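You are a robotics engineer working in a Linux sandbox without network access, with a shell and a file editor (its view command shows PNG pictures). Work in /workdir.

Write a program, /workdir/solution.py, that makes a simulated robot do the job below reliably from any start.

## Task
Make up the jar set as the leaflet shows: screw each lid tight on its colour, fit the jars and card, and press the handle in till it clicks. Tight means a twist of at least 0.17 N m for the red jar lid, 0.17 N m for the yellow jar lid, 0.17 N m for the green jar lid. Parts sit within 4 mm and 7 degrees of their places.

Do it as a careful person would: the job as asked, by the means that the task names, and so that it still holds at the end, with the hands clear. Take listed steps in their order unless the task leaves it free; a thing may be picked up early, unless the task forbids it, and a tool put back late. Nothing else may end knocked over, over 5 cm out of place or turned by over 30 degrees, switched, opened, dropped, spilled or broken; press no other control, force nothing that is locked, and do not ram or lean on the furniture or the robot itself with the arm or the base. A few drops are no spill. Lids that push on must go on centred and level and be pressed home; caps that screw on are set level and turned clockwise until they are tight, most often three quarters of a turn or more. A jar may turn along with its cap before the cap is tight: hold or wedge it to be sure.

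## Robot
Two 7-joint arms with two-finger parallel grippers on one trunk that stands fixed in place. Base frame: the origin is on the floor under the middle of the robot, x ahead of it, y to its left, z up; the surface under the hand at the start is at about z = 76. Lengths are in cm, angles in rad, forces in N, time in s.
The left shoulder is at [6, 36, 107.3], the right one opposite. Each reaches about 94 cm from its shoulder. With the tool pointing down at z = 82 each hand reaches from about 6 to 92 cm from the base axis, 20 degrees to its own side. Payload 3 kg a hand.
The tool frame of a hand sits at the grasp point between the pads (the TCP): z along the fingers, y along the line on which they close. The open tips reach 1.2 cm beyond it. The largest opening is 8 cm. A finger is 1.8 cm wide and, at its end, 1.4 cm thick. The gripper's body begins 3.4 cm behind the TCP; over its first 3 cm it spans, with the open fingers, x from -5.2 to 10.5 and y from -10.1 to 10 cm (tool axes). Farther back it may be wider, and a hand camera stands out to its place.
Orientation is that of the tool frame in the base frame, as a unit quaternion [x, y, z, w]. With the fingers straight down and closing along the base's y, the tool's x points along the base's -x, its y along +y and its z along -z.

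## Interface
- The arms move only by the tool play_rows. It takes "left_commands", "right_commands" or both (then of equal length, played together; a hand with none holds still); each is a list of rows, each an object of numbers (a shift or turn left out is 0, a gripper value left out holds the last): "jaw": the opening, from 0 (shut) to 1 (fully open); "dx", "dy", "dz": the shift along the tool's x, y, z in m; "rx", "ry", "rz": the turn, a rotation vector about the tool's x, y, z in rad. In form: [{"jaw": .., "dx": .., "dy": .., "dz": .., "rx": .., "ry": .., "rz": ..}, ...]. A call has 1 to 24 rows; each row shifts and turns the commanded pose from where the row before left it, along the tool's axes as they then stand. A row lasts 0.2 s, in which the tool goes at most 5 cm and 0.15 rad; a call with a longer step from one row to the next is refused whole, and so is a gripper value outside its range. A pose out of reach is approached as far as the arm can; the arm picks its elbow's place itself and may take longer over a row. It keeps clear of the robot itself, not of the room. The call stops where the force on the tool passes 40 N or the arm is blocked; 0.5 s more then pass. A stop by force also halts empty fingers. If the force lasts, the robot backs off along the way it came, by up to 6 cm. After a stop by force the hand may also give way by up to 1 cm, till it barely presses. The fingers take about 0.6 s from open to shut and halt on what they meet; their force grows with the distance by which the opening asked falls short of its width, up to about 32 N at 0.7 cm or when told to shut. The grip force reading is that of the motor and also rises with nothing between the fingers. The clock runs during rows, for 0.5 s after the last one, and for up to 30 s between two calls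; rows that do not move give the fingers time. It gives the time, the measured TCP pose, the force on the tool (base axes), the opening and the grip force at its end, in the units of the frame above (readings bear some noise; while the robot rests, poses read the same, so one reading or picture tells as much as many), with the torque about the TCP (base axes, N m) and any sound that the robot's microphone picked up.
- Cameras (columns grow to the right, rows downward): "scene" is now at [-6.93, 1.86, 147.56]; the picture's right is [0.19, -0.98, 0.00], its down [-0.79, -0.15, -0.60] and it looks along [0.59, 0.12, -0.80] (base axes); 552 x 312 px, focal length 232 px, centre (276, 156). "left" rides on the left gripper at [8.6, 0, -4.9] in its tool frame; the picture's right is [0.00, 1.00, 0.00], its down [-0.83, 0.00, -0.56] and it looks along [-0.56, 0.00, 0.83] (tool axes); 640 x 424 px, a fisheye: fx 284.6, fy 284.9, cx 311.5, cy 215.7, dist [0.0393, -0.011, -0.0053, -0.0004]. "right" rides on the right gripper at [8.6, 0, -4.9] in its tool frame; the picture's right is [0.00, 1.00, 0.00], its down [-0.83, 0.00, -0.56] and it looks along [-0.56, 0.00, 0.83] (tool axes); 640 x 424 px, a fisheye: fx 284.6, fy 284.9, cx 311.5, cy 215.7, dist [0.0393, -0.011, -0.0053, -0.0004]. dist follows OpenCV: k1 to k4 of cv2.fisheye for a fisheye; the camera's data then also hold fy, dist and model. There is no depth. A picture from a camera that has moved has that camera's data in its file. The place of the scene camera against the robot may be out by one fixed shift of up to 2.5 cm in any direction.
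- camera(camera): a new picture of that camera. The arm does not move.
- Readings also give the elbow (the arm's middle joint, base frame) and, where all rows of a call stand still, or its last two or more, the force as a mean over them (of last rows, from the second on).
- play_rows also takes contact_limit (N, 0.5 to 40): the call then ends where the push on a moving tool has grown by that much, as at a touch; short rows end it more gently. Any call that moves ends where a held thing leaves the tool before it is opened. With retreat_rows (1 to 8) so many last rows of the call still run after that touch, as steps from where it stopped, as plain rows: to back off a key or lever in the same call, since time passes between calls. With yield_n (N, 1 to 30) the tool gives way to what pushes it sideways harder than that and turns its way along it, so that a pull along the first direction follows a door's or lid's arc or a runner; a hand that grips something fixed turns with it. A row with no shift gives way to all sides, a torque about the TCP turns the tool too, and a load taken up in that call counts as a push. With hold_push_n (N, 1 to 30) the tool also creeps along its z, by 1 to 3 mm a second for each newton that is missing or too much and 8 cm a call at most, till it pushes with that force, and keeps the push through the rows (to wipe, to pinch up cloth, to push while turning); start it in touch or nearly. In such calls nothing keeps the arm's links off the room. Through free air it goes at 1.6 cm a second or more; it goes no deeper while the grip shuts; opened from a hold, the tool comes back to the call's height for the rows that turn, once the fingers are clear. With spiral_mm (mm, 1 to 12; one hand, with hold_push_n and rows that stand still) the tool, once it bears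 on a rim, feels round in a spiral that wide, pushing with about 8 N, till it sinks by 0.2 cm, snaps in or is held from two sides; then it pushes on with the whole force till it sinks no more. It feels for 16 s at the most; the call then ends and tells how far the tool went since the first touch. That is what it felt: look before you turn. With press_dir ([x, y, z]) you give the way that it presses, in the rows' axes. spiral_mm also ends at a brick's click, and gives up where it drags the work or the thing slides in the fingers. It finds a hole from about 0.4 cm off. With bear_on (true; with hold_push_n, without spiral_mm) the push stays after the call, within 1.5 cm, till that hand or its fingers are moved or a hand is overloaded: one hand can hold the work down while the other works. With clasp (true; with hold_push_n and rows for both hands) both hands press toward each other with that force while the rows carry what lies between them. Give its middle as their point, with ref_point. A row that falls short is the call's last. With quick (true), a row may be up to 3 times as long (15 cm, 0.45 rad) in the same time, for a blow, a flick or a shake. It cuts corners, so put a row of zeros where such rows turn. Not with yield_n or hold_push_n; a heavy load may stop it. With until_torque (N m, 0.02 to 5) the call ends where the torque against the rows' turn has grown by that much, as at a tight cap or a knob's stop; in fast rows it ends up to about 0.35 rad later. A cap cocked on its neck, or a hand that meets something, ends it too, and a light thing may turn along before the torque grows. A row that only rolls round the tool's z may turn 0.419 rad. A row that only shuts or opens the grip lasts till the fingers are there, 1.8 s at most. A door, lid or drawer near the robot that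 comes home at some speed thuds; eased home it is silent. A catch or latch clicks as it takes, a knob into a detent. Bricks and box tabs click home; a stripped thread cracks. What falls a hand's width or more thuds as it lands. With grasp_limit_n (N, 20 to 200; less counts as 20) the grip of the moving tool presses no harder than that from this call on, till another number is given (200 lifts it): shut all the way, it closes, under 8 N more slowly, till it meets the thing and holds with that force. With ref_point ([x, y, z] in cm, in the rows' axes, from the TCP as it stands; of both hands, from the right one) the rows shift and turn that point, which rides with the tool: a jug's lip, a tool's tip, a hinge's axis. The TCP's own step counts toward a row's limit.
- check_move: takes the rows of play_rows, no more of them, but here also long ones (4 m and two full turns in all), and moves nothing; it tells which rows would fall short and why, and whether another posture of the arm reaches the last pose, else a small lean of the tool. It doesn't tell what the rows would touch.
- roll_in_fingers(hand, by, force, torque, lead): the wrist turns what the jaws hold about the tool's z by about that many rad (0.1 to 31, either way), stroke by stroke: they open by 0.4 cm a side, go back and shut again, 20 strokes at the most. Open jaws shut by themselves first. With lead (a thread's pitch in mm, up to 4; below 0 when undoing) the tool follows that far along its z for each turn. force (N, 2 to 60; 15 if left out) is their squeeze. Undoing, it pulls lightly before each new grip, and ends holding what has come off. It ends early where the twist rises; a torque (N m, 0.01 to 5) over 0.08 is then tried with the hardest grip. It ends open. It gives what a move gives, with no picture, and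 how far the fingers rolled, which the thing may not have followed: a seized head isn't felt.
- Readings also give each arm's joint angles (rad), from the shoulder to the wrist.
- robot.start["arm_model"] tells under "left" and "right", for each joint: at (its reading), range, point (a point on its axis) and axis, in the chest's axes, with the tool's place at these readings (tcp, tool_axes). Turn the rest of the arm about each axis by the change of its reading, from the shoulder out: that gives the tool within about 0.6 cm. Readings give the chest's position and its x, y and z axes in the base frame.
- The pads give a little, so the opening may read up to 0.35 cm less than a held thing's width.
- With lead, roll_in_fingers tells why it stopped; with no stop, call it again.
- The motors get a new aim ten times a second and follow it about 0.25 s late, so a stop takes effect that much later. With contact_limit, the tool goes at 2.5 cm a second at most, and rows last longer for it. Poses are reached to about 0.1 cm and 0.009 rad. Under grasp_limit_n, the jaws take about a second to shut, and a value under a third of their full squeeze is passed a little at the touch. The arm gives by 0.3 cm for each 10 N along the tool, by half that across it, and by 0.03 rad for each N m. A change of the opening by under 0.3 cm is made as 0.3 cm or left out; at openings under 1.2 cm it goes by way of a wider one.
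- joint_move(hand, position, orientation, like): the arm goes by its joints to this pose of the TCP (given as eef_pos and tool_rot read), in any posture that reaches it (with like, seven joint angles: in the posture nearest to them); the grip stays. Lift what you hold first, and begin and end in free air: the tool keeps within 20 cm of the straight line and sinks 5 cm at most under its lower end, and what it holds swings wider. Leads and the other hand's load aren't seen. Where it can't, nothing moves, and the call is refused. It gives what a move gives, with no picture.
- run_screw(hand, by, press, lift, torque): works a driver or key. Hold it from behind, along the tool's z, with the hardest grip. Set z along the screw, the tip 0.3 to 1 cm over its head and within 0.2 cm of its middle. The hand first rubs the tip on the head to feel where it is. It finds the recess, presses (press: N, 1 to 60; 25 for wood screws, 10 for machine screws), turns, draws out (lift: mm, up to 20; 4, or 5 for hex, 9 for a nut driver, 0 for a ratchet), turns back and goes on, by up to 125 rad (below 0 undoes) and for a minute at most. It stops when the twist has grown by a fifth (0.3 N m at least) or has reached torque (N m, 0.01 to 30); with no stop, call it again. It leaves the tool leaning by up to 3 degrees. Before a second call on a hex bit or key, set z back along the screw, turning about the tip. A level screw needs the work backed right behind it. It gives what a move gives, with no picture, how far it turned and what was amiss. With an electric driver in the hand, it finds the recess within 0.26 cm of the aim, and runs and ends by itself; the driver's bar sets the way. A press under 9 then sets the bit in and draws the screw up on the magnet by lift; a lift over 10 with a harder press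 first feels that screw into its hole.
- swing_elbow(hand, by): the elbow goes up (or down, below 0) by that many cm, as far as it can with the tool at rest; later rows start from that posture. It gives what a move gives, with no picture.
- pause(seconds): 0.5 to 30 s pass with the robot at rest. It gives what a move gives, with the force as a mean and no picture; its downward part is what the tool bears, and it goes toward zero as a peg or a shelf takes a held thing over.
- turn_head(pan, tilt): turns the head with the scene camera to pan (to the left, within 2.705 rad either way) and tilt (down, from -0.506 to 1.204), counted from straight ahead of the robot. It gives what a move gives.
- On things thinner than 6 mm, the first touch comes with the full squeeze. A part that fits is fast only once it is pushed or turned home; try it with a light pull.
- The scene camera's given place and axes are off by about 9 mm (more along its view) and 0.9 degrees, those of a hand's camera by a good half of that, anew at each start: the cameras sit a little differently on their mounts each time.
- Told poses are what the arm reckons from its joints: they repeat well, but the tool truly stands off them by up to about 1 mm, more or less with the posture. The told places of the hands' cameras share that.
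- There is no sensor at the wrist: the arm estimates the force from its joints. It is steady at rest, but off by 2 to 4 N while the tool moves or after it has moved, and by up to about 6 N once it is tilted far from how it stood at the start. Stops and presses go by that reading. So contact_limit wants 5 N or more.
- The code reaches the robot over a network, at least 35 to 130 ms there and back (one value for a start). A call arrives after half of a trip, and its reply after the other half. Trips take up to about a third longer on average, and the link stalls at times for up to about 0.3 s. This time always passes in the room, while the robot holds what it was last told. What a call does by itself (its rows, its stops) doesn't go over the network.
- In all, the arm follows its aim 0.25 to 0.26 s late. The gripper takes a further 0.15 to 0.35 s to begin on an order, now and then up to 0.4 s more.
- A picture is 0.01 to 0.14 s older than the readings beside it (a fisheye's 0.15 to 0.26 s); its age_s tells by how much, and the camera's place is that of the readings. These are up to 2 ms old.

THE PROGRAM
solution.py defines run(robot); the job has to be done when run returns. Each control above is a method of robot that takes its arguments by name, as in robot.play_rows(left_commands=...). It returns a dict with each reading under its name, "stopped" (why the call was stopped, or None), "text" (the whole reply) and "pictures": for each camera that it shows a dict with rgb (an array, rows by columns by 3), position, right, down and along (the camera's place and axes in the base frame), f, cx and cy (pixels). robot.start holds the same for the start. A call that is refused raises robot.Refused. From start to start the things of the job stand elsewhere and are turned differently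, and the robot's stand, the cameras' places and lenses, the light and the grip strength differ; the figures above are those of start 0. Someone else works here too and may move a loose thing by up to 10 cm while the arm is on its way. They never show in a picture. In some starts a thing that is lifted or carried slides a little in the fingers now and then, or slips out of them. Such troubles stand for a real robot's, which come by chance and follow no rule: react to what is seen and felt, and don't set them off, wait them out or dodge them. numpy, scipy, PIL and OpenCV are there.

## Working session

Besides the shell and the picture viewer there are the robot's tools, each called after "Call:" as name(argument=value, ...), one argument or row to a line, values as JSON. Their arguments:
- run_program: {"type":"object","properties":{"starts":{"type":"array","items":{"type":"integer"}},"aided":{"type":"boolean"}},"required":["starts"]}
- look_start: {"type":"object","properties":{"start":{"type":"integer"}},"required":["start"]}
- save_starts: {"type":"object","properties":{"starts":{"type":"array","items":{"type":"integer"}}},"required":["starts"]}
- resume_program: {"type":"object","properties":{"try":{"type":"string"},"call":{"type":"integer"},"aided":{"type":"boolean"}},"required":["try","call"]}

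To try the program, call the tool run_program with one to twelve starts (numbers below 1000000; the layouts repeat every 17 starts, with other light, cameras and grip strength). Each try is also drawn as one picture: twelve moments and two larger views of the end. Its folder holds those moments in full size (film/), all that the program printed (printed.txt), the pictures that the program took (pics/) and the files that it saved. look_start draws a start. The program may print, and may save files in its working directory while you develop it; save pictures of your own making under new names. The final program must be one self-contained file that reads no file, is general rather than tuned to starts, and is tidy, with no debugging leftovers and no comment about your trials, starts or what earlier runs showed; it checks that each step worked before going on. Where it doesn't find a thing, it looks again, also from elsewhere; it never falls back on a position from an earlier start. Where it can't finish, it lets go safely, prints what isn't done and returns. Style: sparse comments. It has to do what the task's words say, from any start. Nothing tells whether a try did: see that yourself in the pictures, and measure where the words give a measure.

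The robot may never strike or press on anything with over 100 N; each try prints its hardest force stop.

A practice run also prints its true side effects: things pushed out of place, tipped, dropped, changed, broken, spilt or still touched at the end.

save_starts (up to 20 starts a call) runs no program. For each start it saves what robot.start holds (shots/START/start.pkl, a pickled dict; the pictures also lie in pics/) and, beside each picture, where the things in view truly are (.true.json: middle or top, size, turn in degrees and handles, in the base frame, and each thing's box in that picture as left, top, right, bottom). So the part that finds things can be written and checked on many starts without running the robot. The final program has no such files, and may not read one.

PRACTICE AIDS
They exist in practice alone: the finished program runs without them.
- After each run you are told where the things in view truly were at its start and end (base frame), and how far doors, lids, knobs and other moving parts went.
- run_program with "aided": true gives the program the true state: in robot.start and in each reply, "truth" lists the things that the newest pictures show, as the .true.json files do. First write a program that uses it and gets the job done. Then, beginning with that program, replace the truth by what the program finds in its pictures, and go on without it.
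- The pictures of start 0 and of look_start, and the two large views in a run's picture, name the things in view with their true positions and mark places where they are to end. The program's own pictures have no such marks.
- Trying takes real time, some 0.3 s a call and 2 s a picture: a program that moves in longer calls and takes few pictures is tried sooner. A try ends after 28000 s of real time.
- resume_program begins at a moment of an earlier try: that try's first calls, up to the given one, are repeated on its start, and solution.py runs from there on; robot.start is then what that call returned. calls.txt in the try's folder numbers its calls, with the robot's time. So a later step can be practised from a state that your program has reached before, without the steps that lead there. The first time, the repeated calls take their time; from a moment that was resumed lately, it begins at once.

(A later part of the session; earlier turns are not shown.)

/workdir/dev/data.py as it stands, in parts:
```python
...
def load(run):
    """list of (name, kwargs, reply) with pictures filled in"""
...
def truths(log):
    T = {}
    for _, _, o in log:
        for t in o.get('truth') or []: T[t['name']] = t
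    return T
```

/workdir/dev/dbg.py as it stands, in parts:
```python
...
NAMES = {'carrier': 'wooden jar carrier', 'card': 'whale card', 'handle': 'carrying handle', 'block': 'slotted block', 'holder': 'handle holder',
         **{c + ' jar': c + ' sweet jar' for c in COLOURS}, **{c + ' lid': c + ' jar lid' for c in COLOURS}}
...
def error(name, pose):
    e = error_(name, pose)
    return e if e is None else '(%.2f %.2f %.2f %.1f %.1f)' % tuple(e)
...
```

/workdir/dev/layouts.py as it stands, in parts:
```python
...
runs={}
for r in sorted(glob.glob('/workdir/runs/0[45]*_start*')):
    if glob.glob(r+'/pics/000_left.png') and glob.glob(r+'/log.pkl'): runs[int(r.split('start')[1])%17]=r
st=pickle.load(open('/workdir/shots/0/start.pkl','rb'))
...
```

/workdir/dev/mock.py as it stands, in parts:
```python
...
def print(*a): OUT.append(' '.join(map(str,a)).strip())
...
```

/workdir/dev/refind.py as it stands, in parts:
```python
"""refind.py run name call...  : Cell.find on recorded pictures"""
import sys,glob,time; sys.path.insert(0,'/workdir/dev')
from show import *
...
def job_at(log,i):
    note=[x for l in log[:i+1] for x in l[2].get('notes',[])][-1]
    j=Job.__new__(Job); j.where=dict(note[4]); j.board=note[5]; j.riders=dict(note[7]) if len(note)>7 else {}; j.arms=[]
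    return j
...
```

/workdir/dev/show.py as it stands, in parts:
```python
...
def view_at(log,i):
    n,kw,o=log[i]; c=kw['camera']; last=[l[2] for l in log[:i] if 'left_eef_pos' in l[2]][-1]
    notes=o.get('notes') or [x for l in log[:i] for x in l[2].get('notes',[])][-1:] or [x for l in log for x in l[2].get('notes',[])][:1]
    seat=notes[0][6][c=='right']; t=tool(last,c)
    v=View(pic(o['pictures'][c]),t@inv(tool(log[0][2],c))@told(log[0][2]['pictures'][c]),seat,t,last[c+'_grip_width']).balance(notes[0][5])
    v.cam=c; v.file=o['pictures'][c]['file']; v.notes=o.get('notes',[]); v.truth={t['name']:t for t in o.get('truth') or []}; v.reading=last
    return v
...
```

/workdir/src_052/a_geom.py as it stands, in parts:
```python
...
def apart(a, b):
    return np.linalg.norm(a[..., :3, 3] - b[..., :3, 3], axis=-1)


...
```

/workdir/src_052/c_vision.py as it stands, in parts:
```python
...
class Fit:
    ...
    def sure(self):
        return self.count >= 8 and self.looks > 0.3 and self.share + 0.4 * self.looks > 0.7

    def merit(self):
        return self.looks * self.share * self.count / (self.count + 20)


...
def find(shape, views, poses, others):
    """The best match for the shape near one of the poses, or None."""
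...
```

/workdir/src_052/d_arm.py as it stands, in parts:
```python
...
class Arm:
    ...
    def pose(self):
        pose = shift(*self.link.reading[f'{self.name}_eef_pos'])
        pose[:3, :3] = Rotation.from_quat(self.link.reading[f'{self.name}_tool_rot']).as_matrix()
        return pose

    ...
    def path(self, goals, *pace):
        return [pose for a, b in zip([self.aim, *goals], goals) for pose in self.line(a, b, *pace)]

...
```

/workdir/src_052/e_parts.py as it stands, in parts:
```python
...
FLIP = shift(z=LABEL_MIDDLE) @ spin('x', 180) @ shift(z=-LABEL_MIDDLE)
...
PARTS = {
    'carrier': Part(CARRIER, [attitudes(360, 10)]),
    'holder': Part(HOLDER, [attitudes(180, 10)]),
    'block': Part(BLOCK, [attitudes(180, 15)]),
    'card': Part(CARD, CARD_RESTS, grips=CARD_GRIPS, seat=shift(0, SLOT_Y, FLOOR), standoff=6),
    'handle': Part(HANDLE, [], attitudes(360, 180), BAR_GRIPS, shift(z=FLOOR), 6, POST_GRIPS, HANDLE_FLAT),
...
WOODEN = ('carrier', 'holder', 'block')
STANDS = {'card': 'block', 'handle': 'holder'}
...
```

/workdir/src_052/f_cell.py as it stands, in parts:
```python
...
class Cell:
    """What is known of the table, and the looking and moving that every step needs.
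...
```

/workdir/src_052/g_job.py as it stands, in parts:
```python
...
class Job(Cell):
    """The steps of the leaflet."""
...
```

```bash
cd /workdir && cat > dev/resurvey.py <<'E'
"""resurvey.py part nparts prefix... : redo the finding on recorded first surveys"""
import sys; sys.path.insert(0,'/workdir/dev')
from refind import *
import refind
G=Job.find.__globals__; G['check']=lambda *a,**k:None
TR=[]
_s=G['settle']
def settle_(shape,pose,views,others):
    r=_s(shape,pose,views,others); TR.append(r); return r
G['settle']=settle_
_a=Cell.accept
def accept(j,name,views,likely,others=()):
    j.cands=[s for s in (*likely,*others) if s.sure()]; j.likely=likely; return _a(j,name,views,likely,others)
Cell.accept=accept
runs=[r for p in sys.argv[3:] for r in sorted(glob.glob('/workdir/runs/'+p+'*')) if os.path.exists(r+'/log.pkl')]
for r in runs[int(sys.argv[1])::int(sys.argv[2])]:
    log=load(r); last=next(i for i,l in enumerate(log) if any(n[0]=='found' for n in l[2].get('notes',[])))
    calls=[i for i in range(last+1) if log[i][0]=='camera'][-8:]
    log[last][2]['notes']=[n for n in log[last][2]['notes'] if n[0]=='found']
    views=[view_at(log,i) for i in calls]; j=job_at(log,last); j.where={}; T=truths(log[:last+1]); out=[]; t0=time.time()
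    for name in PARTS:
        if name in j.where: continue
        TR.clear(); ok=j.find(name,views)
        if NAMES[name] not in T: continue
        right=lambda p:np.abs(error(name,p,T)[:3]).max()<.9
        if not ok or not right(j.where[name]): out.append('WRONG %s %s'%(name,ok and error(name,j.where[name],T))); continue
        ranks=[k for k,s in enumerate(TR) if right(s.pose) and s.sure()]
        m=lambda s:s.merit()*(1.2 if s in j.likely else 1)
        good=max(m(s) for s in j.cands if right(s.pose) or name.endswith('jar') and right(s.pose@FLIP)); bad=max([m(s) for s in j.cands+[s for s in TR if s.sure()] if apart(s.pose,j.where[name])>9 or name in WOODEN and not right(s.pose)],default=0)
        if name not in STANDS and (not ranks or ranks[0]>0): out.append('%s rank %s'%(name,ranks[:1]))
        if bad>.6*good: out.append('%s %.2f/%.2f'%(name,good,bad))
    print(os.path.basename(r),'%.0fs'%(time.time()-t0),'; '.join(out),flush=True)
E
(timeout 560 python dev/resurvey.py 0 2 053 052 050 049 > tmp/rs0.txt 2>&1 & timeout 560 python dev/resurvey.py 1 2 053 052 050 049 > tmp/rs1.txt 2>&1; wait); cat tmp/rs0.txt tmp/rs1.txt | cut -c1-200
```

```text
053_start2016 17s carrier rank []; holder rank []; WRONG block [-16.94 -14.66  -0.34  39.64  11.39]; WRONG card [ 5.23 40.56 -1.89 -5.46 63.62]; green lid rank []
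052_start3001 34s carrier rank []; holder rank []; block rank []; red jar rank []; red lid rank []; yellow jar rank []; yellow lid rank []; green jar rank []; green lid rank []
052_start3003 34s carrier rank []; holder rank []; block rank []; red jar rank []; red lid rank []; yellow jar rank []; yellow lid rank []; green jar rank []; green lid rank []
052_start3005 33s carrier rank []; holder rank []; block rank []; red jar rank []; red lid rank []; yellow jar rank []; yellow lid rank []; green jar rank []; green lid rank []
052_start3007 36s carrier rank []; holder rank []; block rank []; card 0.60/0.36; red jar rank []; red lid rank []; yellow jar rank []; yellow lid rank []; green jar rank []; green lid rank []
052_start3009 35s carrier rank []; holder rank []; block rank []; red jar rank []; red lid rank []; yellow jar rank []; yellow lid rank []; green jar rank []; green lid rank []
052_start3011 38s carrier rank []; holder rank []; block rank []; red jar rank []; red lid rank []; yellow jar rank []; yellow lid rank []; green jar rank []; green lid rank []
050_start2010 38s carrier rank []; holder rank []; block rank []; red jar rank []; red lid rank []; yellow jar rank []; yellow lid rank []; green jar rank []; green lid rank []
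050_start2013 40s carrier rank []; holder rank []; block rank []; red jar rank []; red lid rank []; yellow jar rank []; yellow lid rank []; green jar rank []; green lid rank []
050_start2015 38s carrier rank []; holder rank []; block rank []; red jar rank []; red lid rank []; yellow jar rank []; yellow lid rank []; green jar rank []; green lid rank []
050_start2017 36s carrier rank []; holder rank []; block rank []; red jar rank []; red lid rank []; yellow jar rank []; yellow lid rank []; green jar rank []; green lid rank []
050_start2020 32s carrier rank []; holder rank []; block rank []; red jar rank []; red lid rank []; yellow jar rank []; yellow lid rank []; green jar rank []; green lid rank []
050_start2023 35s carrier rank []; holder rank []; block rank []; red jar rank []; red lid rank []; yellow jar rank []; yellow lid rank []; green jar rank []; green lid rank []
049_start2001 37s carrier rank []; holder rank []; block rank []; red jar rank []; red lid rank []; yellow jar rank []; yellow lid rank []; green jar rank []; green lid rank []
049_start2003 33s carrier rank []; holder rank []; block rank []; red jar rank []; red lid rank []; yellow jar rank []; yellow lid rank []; green jar rank []; green lid rank []
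049_start2005 34s carrier rank []; holder rank []; block rank []; red jar rank []; red lid rank []; yellow jar rank []; yellow lid rank []; green jar rank []; green lid rank []
052_start2016 33s carrier rank []; holder rank []; block rank []; red jar rank []; red lid rank []; yellow jar rank []; yellow lid rank []; green jar rank []; green lid rank []
052_start3002 33s carrier rank []; holder rank []; block rank []; red jar rank []; red lid rank []; yellow jar rank []; yellow lid rank []; green jar rank []; green lid rank []
052_start3004 37s carrier rank []; holder rank []; block rank []; red jar rank []; red lid rank []; yellow jar rank []; yellow lid rank []; green jar rank []; green lid rank []
052_start3006 34s carrier rank []; holder rank []; block rank []; red jar rank []; red lid rank []; yellow jar rank []; yellow lid rank []; green jar rank []; green lid rank []
052_start3008 39s carrier rank []; holder rank []; block rank []; red jar rank []; red lid rank []; yellow jar rank []; yellow lid rank []; green jar rank []; green lid rank []
052_start3010 33s carrier rank []; holder rank []; block rank []; red jar rank []; red lid rank []; yellow jar rank []; yellow lid rank []; green jar rank []; green lid rank []
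050_start2005 36s carrier rank []; holder rank []; block rank []; red jar rank []; red lid rank []; yellow jar rank []; yellow lid rank []; green jar rank []; green lid rank []
050_start2012 36s carrier rank []; holder rank []; block rank []; red jar rank []; red lid rank []; yellow jar rank []; yellow lid rank []; green jar rank []; green lid rank []
050_start2014 39s carrier rank []; holder rank []; block rank []; red jar rank []; red lid rank []; yellow jar rank []; yellow lid rank []; green jar rank []; green lid rank []
050_start2016 36s carrier rank []; holder rank []; block rank []; red jar rank []; red lid rank []; yellow jar rank []; yellow lid rank []; green jar rank []; green lid rank []
050_start2018 36s carrier rank []; holder rank []; block rank []; card 0.54/0.33; red jar rank []; red lid rank []; yellow jar rank []; yellow lid rank []; green jar rank []; green lid rank []
050_start2021 38s carrier rank []; holder rank []; block rank []; red jar rank []; red lid rank []; yellow jar rank []; yellow lid rank []; green jar rank []; green lid rank []
049_start1025 35s carrier rank []; holder rank []; block rank []; red jar rank []; red lid rank []; yellow jar rank []; yellow lid rank []; green jar rank []; green lid rank []
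049_start2002 34s carrier rank []; holder rank []; block rank []; red jar rank []; red lid rank []; yellow jar rank []; yellow lid rank []; green jar rank []; green lid rank []
049_start2004 36s carrier rank []; holder rank []; block rank []; red jar rank []; red lid rank []; yellow jar rank []; yellow lid rank []; green jar rank []; green lid rank []
```

```bash
cd /workdir && ls src dev && wc -l src/* && cat src/f_cell.py
```

```text
dev:
blockdbg.py
brief.py
cal1.py
calls.py
camlib.py
cardhyp.py
cardrot.py
carerr.py
cfeas.py
data.py
dbg.py
dbgnames.py
endtruth.py
ex1.py
ex10.py
ex11.py
ex12.py
ex13.py
ex14.py
ex15.py
ex2.py
ex3.py
ex4.py
ex5.py
ex6.py
ex7.py
ex8.py
ex9.py
exlib.py
exp1.py
exp2.py
failinfo.py
failinfo2.py
gather.py
hfeas.py
hollow.py
hollow2.py
hyp.py
inhand.py
jfeas.py
lay.py
layouts.py
lidpics.py
meas.py
meas2.py
meas3.py
mock.py
mont.py
moves.py
odd.py
old.py
randlay.py
rec.py
rect.py
refind.py
resurvey.py
show.py
stress.py
tipm.py
tq.py
vis.py
why.py

src:
a_geom.py
b_shapes.py
c_vision.py
d_arm.py
e_parts.py
f_cell.py
g_job.py
   87 src/a_geom.py
  240 src/b_shapes.py
  430 src/c_vision.py
  152 src/d_arm.py
   84 src/e_parts.py
  441 src/f_cell.py
  455 src/g_job.py
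 1889 total


# ---------------------------------------------------------------- the work cell

SURVEY = {'left': ((-4, 12, 102, 75), (-6, 20, 104, 0), (-4, 32, 101, -85), (-3, 24, 97, -160)),
          'right': ((-4, -4, 102, -60), (-6, -10, 104, 0), (-4, -20, 101, 90), (-3, -10, 97, 165))}
SURVEY_SHIFTS = ((0, 0), (4, 7), (2, -7))
HOLLOW = 0.1
HOPS = ((0, 0), (0, 0.15), (0, -0.15), (0.2, 0), (-0.2, 0), (0.18, 0.18), (-0.18, -0.18), (0.18, -0.18), (-0.18, 0.18))


class Cell:
    """What is known of the table, and the looking and moving that every step needs.

    where holds the pose of each thing that has been found; riders, in the carrier's frame, those that are fitted.
    """

    def __init__(self, robot):
        self.link = Link(robot)
        self.arms = [Arm(self.link, name) for name in ('left', 'right')]
        self.board = rough_board([View(picture, camera_pose(picture)) for picture in robot.start['pictures'].values()])
        self.where, self.riders, self.calibrated = {}, {}, False
        self.survey_shifts = itertools.cycle(SURVEY_SHIFTS)

    def things(self, *but):
        but = (*but, *self.riders) if 'carrier' in but else but
        return sum((PARTS[name].shape.bulk.at(pose) for name, pose in self.where.items() if name not in but), Solid())

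    def obstacles(self, *but):
        return self.things(*but) + BACKDROP.at(self.board)

    def shape(self, name):
        if name == 'carrier' and self.riders:
            return CARRIER.bearing([(PARTS[rider].shape, inside) for rider, inside in self.riders.items()])
        return PARTS[name].shape

    def note(self, name, pose):
        self.where[name] = pose
        if name in self.riders:
            self.riders[name] = inv(self.where['carrier']) @ pose
        elif name == 'carrier':
            self.where.update({rider: pose @ inside for rider, inside in self.riders.items()})

    def seat(self, name):
        return self.where['carrier'] @ PARTS[name].seat

    def in_seat(self, name, rise=0.3, play=0.35, lean=7):
        off = inv(self.seat(name)) @ self.where[name]
        held = any(arm.load == name for arm in self.arms)
        return not held and np.abs(off[:2, 3]).max() < play and -0.3 < off[2, 3] < rise and tilt_of(off) < lean

    def on_board(self, poses, points, margin=0.0):
        return (np.abs(moved(inv(self.board) @ poses, points)[..., :2]) < BOARD_HALF - margin).all((-1, -2))

    # ------------------------------------------------------------ moving

    def other(self, arm):
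        return self.arms[arm is self.arms[0]]

    def move(self, arm, *goals, **options):
        stopped = arm.go(*goals, **options)
        if arm.load:
            self.note(arm.load, arm.pose @ arm.held)
            if arm.width < 0.4 * arm.grip.width or 'left the tool' in (stopped or ''):
                lost, arm.load = arm.load, None
                raise Trouble('it slipped from the fingers', lost)
        return stopped

    def route(self, arm, start, goal):
        """The way over everything from one pose to another."""
        if apart(start, goal) < 1.5 and np.linalg.norm(rotvec(inv(start) @ goal)) < 0.1:
            return [goal]
        body = hand(OPEN) + (PARTS[arm.load].shape.bulk.at(arm.held) if arm.load else Solid())
        others = self.obstacles(arm.load) + CLUTTER.at(self.board)
        for height in np.arange(min(start[2, 3], goal[2, 3], 107), 108):
            ends = [shift(z=max(height - pose[2, 3], 0)) @ pose for pose in (start, goal)]
            if body.gap(ends + arm.line(*ends, 2.5, 0.2), others).min() > 1.5:
                break
        return [*ends, goal]

    def travel(self, arm, goal, opening=None):
        self.park(self.other(arm))
        for _ in range(2):
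            stopped = self.move(arm, *self.route(arm, arm.aim, goal), opening=opening)
            arm.rest()
            if stopped:
                raise Trouble(f'the {arm.name} arm was stopped on its way')
            if apart(arm.pose, goal) < 0.5 and np.linalg.norm(rotvec(inv(arm.pose) @ goal)) < 0.04:
                return
        raise Trouble(f'the {arm.name} arm does not get there')

    def park(self, arm):
        if not arm.parked:
            self.move(arm, *self.route(arm, arm.aim, arm.home))
            arm.rest()
        if arm.wound:
            arm.unwind()
        if not arm.parked:
            raise Trouble(f'the {arm.name} arm does not get out of the way')

    # ------------------------------------------------------------ looking

    def look_from(self, arm, pose):
        self.travel(arm, arm.within_reach(pose))
        return arm.look(self.board)

    def look_round(self, arm, point, headings, height):
        """Pictures of a point from the given headings, past the load if there is one."""
        poses = [arm.within_reach(flat(*point[:2], height, heading) @ shift(-4, 9 if arm.load else 0) @ DOWN)
                 for heading in headings]
        poses.sort(key=lambda pose: abs(arm.twist(pose) - arm.twist(arm.aim)))
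        return [self.look_from(arm, pose) for pose in poses]

    def survey(self):
        """Look over the whole board, from other places each time, and find what is missing."""
        middle = self.board[:2, 3] + next(self.survey_shifts)
        groups = [[self.look_from(arm, flat(*middle + (x, y), z, yaw) @ DOWN) for x, y, z, yaw in SURVEY[arm.name]]
                  for arm in self.arms]
        views = sum(groups, [])
        if not self.calibrated:
            for group in groups:
                seat_by_pads(group)
            self.board = fit(BOARD, rough_board(views), views, reach=1.2, turn=2).pose
            self.calibrate(groups)
            self.calibrated = all([self.find(name, views) for name in ('carrier', 'holder')])
            self.calibrate(groups)
            self.where.clear()
        for name in PARTS:
            if name not in self.where:
                self.find(name, views)
        check(self, 'found', *self.where)  #D
        return views

    def calibrate(self, groups):
        views = sum(groups, [])
        level = [(PARTS[name].shape, pose) for name, pose in self.where.items() if tilt_of(pose) < 1]
        for arm, seat in zip(self.arms, calibrate(groups, [(BOARD, self.board), *level])):
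            arm.seat = seat
        self.board = fit(BOARD, self.board, views, reach=0.4, turn=1).pose
        for view in views:
            view.balance(self.board)

    def match(self, name, views, start, free=PLANAR, wide=True):
        """Fit a thing right at a pose or, where that does clearly better, a little off it."""
        shape, others = self.shape(name), self.things(name)
        seen, starts = fit(shape, start, views, free, 0.12, 0.6, others), [start] * wide
        if wide and name == 'carrier':
            step, _ = climb(lambda steps: likeness(shape, about(start, shape.middle, steps), views),
                            (0.7, 0.7, 0, 0, 0, 0.12))
            starts.append(about(start, shape.middle, step))
        seen = max([seen] + [fit(shape, pose, views, free, 0.6, 6, others) for pose in starts],
                   key=lambda other: other.count * 1.1 + 1 if other is seen else other.count)
        seen.looks = likeness(shape, seen.pose[None], views, others)[0]
        check(self, 'confirm', name, seen=seen, start=start)  #D
        return seen

    def seat_matches(self, name, views):
        """Fits for a part in its seat, or not quite down in it."""
        if PARTS[name].seat is None or 'carrier' not in self.where:
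            return []
        offs = [np.eye(4)] + [shift(z=0.6) @ spin('y', angle) for angle in ((0, -12, 12) if name == 'card' else (0,))]
        return [self.match(name, views, self.seat(name) @ off, LEANING) for off in offs]

    def stand_matches(self, name, views):
        """The fit for a part in its stand, with its front to the robot."""
        if STANDS.get(name) not in self.where:
            return []
        poses = self.where[STANDS[name]] @ shift(z=GROOVE_FLOOR) @ attitudes(360, 180)
        return [self.match(name, views, poses[poses[:, 0, 1].argmax()])]

    def loose_matches(self, name, views, near):
        spots = moved(self.board, grid(np.arange(-22, 16), np.arange(-44, 55), (0,)))
        spots[:, 2] = ground(self.board, spots)
        if near is not None:
            spots = spots[np.linalg.norm(spots[:, :2] - near[:2, 3], axis=1) < (30 if name == 'handle' else 20)]
        if name == 'card':
            spots = spots[self.on_board(np.eye(4), spots[:, None], -2)]
        if name in WOODEN:
            wood = self.things(name, *(other for other in PARTS if other not in WOODEN))
            spots = spots[~Solid(wood.frames, wood.halves + (1, 1, 5)).holds(spots)]
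        shape = self.shape(name)
        guesses = [resting_poses(shape, views, spots, rests) for rests in PARTS[name].rests]
        if name == 'handle':
            guesses.append(handle_poses(views, spots, self.obstacles(name)))
        return [seen for poses in guesses if (seen := find(shape, views, poses, self.things(name)))]

    def accept(self, name, views, likely, others=()):
        """Note the best of the fits, favouring the likely ones; tells whether any is sure."""
        seen = max((seen for seen in (*likely, *others) if seen.sure()), default=None,
                   key=lambda seen: seen.merit() * (1.2 if seen in likely else 1))
        if seen:
            self.note(name, seen.pose @ FLIP if self.misread(name, seen.pose, views) else seen.pose)
        return bool(seen)

    def find(self, name, views, near=None):
        """Look for a thing anywhere in the views, or near a pose."""
        if name in STANDS and near is not None:
            self.find(STANDS[name], views, near)
        return self.accept(name, views, self.stand_matches(name, views),
                           self.seat_matches(name, views) + self.loose_matches(name, views, near))

    def misread(self, name, pose, views):
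        return name.endswith('jar') and tilt_of(pose) > 45 and wrong_way_up(pose, views)

    def confirm(self, name, views, free=PLANAR, wide=True):
        """Refit a thing near its known place; tells whether it is there, or None if the views don't show."""
        seen = self.match(name, views, self.where[name], free, wide)
        if seen.sure() and not self.misread(name, seen.pose, views):
            self.note(name, seen.pose)
            return True
        hidden = seen.visible < max(12, len(self.shape(name).edges) / 16)
        return None if hidden or seen.share > 0.8 else False

    def refit_riders(self, views):
        """See where the fitted parts stand within the play of their seats."""
        for name in self.riders:
            start = self.where[name].copy()
            start[:3, 3] = self.seat(name)[:3, 3]
            seen = fit(PARTS[name].shape, start, views, PLANAR, 0.14, 2.5, self.things(name))
            check(self, 'refit', name, seen=seen, start=self.where[name])  #D
            if seen.count >= 9 and seen.share > 0.45 and apart(seen.pose, start) < 0.3:
                self.note(name, seen.pose)

    def search(self, name):
        """Find a thing again that is not where it was; gives the pictures."""
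        near = self.where.get(name)
        if near is not None:
            arm = min(self.arms, key=lambda arm: (not arm.load, np.linalg.norm(near[:3, 3] - arm.shoulder)))
            height = 106 if 'handle' in (name, arm.load) else 99
            views = self.look_round(arm, near[:3, 3], arm.easy_heading(near) + np.array([-110, 0, 110]), height)
            if self.find(name, views, near):
                check(self, 'refound', name)  #D
                return views
            if arm.load:
                raise Trouble(f'the {name} is not in sight')
            del self.where[name]
        views = self.survey()
        if name not in self.where:
            raise Trouble(f'the {name} is not to be seen')
        return views

    def check_load(self, arm, view):
        """See how the load sits in the fingers; it may have slid down or tipped in them."""
        if arm.grip.free is None:
            return
        shape, before = PARTS[arm.load].shape, view.tool @ arm.held
        starts = np.array([shift(z=-drop) @ before for drop in np.arange(0, 3.8, 0.25)])
        fits = [fit(shape, start, [view], arm.grip.free, 0.5, 4, axes=view.tool)
                for start in (before, starts[likeness(shape, starts, [view]).argmax()])]
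        seen = fits[fits[1].count > 1.1 * fits[0].count + 1 and fits[1].share > fits[0].share]
        check(self, 'load', arm.load, seen=seen, start=before)  #D
        if seen.count >= 8 and seen.share > 0.5:
            ways = moved(seen.pose, shape.edges[:, 0]) - moved(before, shape.edges[:, 0])
            drop = ways.mean(0) * (0, 0, 1)
            if np.abs(ways - drop).max() > 0.2:
                arm.held = inv(view.tool) @ seen.pose
            elif abs(drop[2]) > 0.15:
                arm.held = inv(view.tool) @ shift(*drop) @ before
            self.note(arm.load, arm.pose @ arm.held)

    # ------------------------------------------------------------ taking and putting

    def cramp(self, poses, opening, others):
        """How tight the room is for a hand at the poses; infinite where it doesn't fit."""
        body, each = hand(opening), poses.reshape(-1, 4, 4)
        gap = body.gap(each, others)
        fits = (gap > 0.15) & (body.gap(each, FLOORS.at(self.board)) > 0.15) & (tilt_of(each @ DOWN) < 62)
        return np.where(fits, 5 * ramp(-gap, -2, 0) ** 2, np.inf).reshape(poses.shape[:-2])

    def easiest(self, paths, opening, others, extra=0.0):
        """Of several paths for a tool, the one that comes easiest to either arm: its cost, the arm and its number."""
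        room = self.cramp(paths, opening, others)
        costs = np.array([(arm.strain(paths) + room).max(1) + extra + 0.3 * arm.parked for arm in self.arms])
        index, number = np.unravel_index(costs.argmin(), costs.shape)
        return costs.min(), self.arms[index], number

    def ways(self, name, courses, but=(), grips=None):
        """The ways to take a thing and put it through one of the courses of poses, best first.

        Their costs count from the easiest way of taking it at all.
        """
        part, found, least = PARTS[name], [], np.inf
        starts = self.where[name] @ part.turns
        around, ahead = self.obstacles(name), self.obstacles(name, *but)
        for grip in grips or part.grips:
            takes = (starts @ grip.pose)[:, None] @ np.array([np.eye(4), shift(z=-part.standoff)])
            puts = courses @ grip.pose
            rooms = self.cramp(takes, grip.opening, around).max(1), self.cramp(puts, grip.width + 0.8, ahead).max(1)
            for arm in self.arms:
                taking = rooms[0] + arm.strain(takes).max(1) + grip.cost
                least = min(least, taking.min())
                cost = taking[:, None] + rooms[1] + arm.strain(puts).max(1) + 0.3 * arm.parked
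                cost += np.abs(arm.twist(takes[:, :1]) - arm.twist(puts[:, 0])) / 200
                found += [(cost[i, j], arm, grip, starts[i], j) for i, j in np.argwhere(np.isfinite(cost))]
        return sorted(((cost - least, *way) for cost, *way in found), key=lambda way: way[0])

    def take(self, name, courses, but=(), grips=None):
        """Pick up a thing so that it can go through one of the courses; gives the arm and the course's number."""
        ways = self.ways(name, courses, but, grips)
        for _, arm, grip, start, number in ways[:4] + [way for way in ways[4:] if way[1] is not ways[0][1]][:3]:
            above = start @ grip.pose @ shift(z=-PARTS[name].standoff)
            self.park(self.other(arm))
            if arm.wound:
                self.park(arm)
            if arm.can_pass([above, start @ grip.pose, above, *courses[number] @ grip.pose]):
                break
            print('   cannot pass', arm.name, _)  #D
        else:
            raise Trouble(f'no way to take the {name} to its place')
        print('   way', name, arm.name, '%.1f' % _, 'grip', list(grips or PARTS[name].grips).index(grip), 'twist %.0f %.0f' % (arm.twist(above), arm.twist(courses[number][0] @ grip.pose)))  #D
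        self.where[name], views = start, []
        if name in STANDS and tilt_of(start) < 45:
            sides = yaw_of(start) + np.array([-90, 90])
            side = sides[np.abs(wrap(sides - arm.easy_heading(start))).argmin()]
            views = self.look_round(arm, moved(flat(*start[:3, 3], side), (-5, 0, 0)), [side], max(above[2, 3] + 4, 92))
        view = self.grasp(arm, name, grip, views)
        print('   hollow %.3f' % hollowness(self.where[name], view)) if name.endswith('lid') else 0  #D
        if grip in LID_GRIPS and hollowness(self.where[name], view) > HOLLOW:
            self.turn_over(arm)
            raise Trouble('it was upside down')
        return arm, number

    def grasp(self, arm, name, grip, views=()):
        """Come down on a thing that is still there and shut the fingers on it; gives the last picture of it."""
        back = shift(z=-PARTS[name].standoff)
        self.travel(arm, self.where[name] @ grip.pose @ back, grip.opening)
        view = arm.look(self.board)
        if not self.confirm(name, [*views, view]):
            raise Trouble(f'the {name} is not where it was seen', name)
        tool = self.where[name] @ grip.pose
        self.move(arm, tool @ back, tool @ shift(z=-4), step=2)
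        if self.move(arm, tool, step=1, contact_limit=9):
            raise Trouble('the fingers met something', name)
        self.shut(arm, name, grip.width)
        arm.load, arm.grip = name, grip
        arm.held = shift(*(inv(arm.pose) @ tool)[:3, 3] * (1, 0, 1)) @ inv(grip.pose)
        return view

    def shut(self, arm, name, width):
        arm.jaws(0)
        if not 0.5 * width < arm.width or abs(arm.width - width) > 0.4:
            raise Trouble(f'the fingers closed to {arm.width} cm', name)

    def release(self, arm, gap, rise):
        arm.load = None
        arm.jaws(arm.width + gap)
        self.move(arm, arm.aim @ shift(z=-rise), step=1.5)
        arm.rest()

    def lower(self, arm, place, beyond=0.8, limit=7):
        """Bring the load down to its place; gives the height above it at which it was stopped."""
        self.move(arm, place @ shift(z=-beyond) @ inv(arm.held), step=0.2, contact_limit=limit)
        return (inv(place) @ arm.pose @ arm.held)[2, 3]

    def feel_in(self, arm, place, lift, slack, hops=HOPS):
        """Lower the load into an opening, trying a little to the side each time it lands on the rim."""
        for hop in hops:
            self.move(arm, place @ shift(*hop, lift) @ inv(arm.held), step=1)
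            arm.rest()
            short = self.lower(arm, place @ shift(*hop))
            print('   short %.2f' % short, hop, self.link.heard)  #D
            if short > slack and arm.grip.free:
                self.check_load(arm, arm.look(self.board))
                short = (inv(place) @ self.where[arm.load])[2, 3]
            if -0.6 < short < slack:
                return True
            self.move(arm, shift(*max(lift - short, 0.5) * place[:3, 2]) @ arm.aim, step=1)
            if short < 0:
                break
        return False

    def free_places(self, name, attitude=np.eye(4), avoid=Solid()):
        """Poses on the board with room round them, near the thing and well in from the edges."""
        spots = moved(self.board, grid(np.arange(-10, 8.1, 3), np.arange(-24, 33, 3), (0,)))
        places = np.concatenate([shift(*spot) @ attitudes(360, 30, attitude) for spot in spots])
        shape = PARTS[name].shape
        places = places[self.on_board(places, shape.edges[:, 0], 1)]
        room = shape.bulk.gap(places, self.obstacles(name) + avoid)
        if room.max() < 1.5:
            raise Trouble(f'there is no free place for the {name}')
        cost = apart(places, self.where[name]) + 10 * np.maximum(5 - room, 0)
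        cost += 2 * np.maximum(np.abs(places[:, 0, 3] - self.board[0, 3]) - 4, 0)
        return places[room >= 1.5][np.argsort(cost[room >= 1.5])[:120]]

    def set_down(self, arm, place, stand=None):
        name = arm.load
        self.travel(arm, shift(z=2.5) @ place @ inv(arm.held))
        view = arm.look(self.board)
        self.check_load(arm, view)
        if stand:
            inside = inv(self.where[stand]) @ place
            self.confirm(stand, [view])
            place = self.where[stand] @ inside
        if not (stand and self.feel_in(arm, place, 2.5, 0.8)):
            self.move(arm, shift(z=2.5) @ place @ inv(arm.held), step=1)
            arm.rest()
            self.move(arm, shift(z=-4.5) @ arm.aim, step=0.2, contact_limit=7)
        self.release(arm, 1.2, 5)
        self.where[name] = place

    def stow(self, arm):
        """Put the load down safely: in its stand, or on a free place of the board."""
        name = arm.load
        stand = STANDS[name] if STANDS.get(name) in self.where and arm.grip not in POST_GRIPS else None
        places = self.where[stand] @ shift(z=GROOVE_FLOOR) @ attitudes(360, 180) if stand else self.free_places(name)
        tools = places @ inv(arm.held)
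        cost = arm.strain(tools) + self.cramp(tools, arm.grip.width + 1.2, self.obstacles(name))
        self.set_down(arm, places[(cost + apart(tools, arm.pose) / 10).argmin()], stand)

    def turn_over(self, giver):
        """Turn a lid over by passing it to the other hand, which comes from the opposite side."""
        name, taker = giver.load, self.other(giver)
        given, taken = (shift(self.board[0, 3] - 4, arm.side * LID_HEIGHT / 2, 102) @ spin('x', -90 * arm.side)
                        @ spin('z', -45) @ DOWN for arm in (giver, taker))
        self.travel(giver, given)
        self.move(taker, *self.route(taker, taker.aim, taken @ shift(z=-6)), opening=OPEN)
        taker.rest()
        if self.move(taker, taken, step=1, contact_limit=12) or apart(taker.pose, taken) > 0.5:
            self.park(taker)
            raise Trouble('the hands do not meet')
        self.shut(taker, name, giver.grip.width)
        taker.load, taker.grip, taker.held = name, giver.grip, inv(giver.grip.pose)
        self.release(giver, 2, 6)
        self.stow(taker)

    def touch_down(self, arm, name, path, opening):
        """Set the fingertips down at the first pose of the path; gives the path at the height that they found."""
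        self.travel(arm, shift(z=1.5) @ path[0], opening)
        if not self.move(arm, shift(z=-0.8) @ path[0], step=0.1, contact_limit=6):
            raise Trouble('the fingers came down on nothing', name)
        return shift(z=arm.pose[2, 3] - path[0][2, 3]) @ path

    def rub(self, arm, name, path, opening):
        """Press the fingertips on a thing at the first pose of the path, and draw it along the rest."""
        path = shift(z=-0.2 - opening / 20) @ self.touch_down(arm, name, path, opening)
        self.move(arm, path[0], step=0.12)
        print('   pressing', arm.push)  #D
        self.move(arm, *path[1:], step=0.4, turn=0.06)
        print('   rubbed', arm.pose[:3, 3] - path[-1][:3, 3], arm.push)  #D
        self.move(arm, arm.aim @ shift(z=-5), step=1)
        arm.rest()
```

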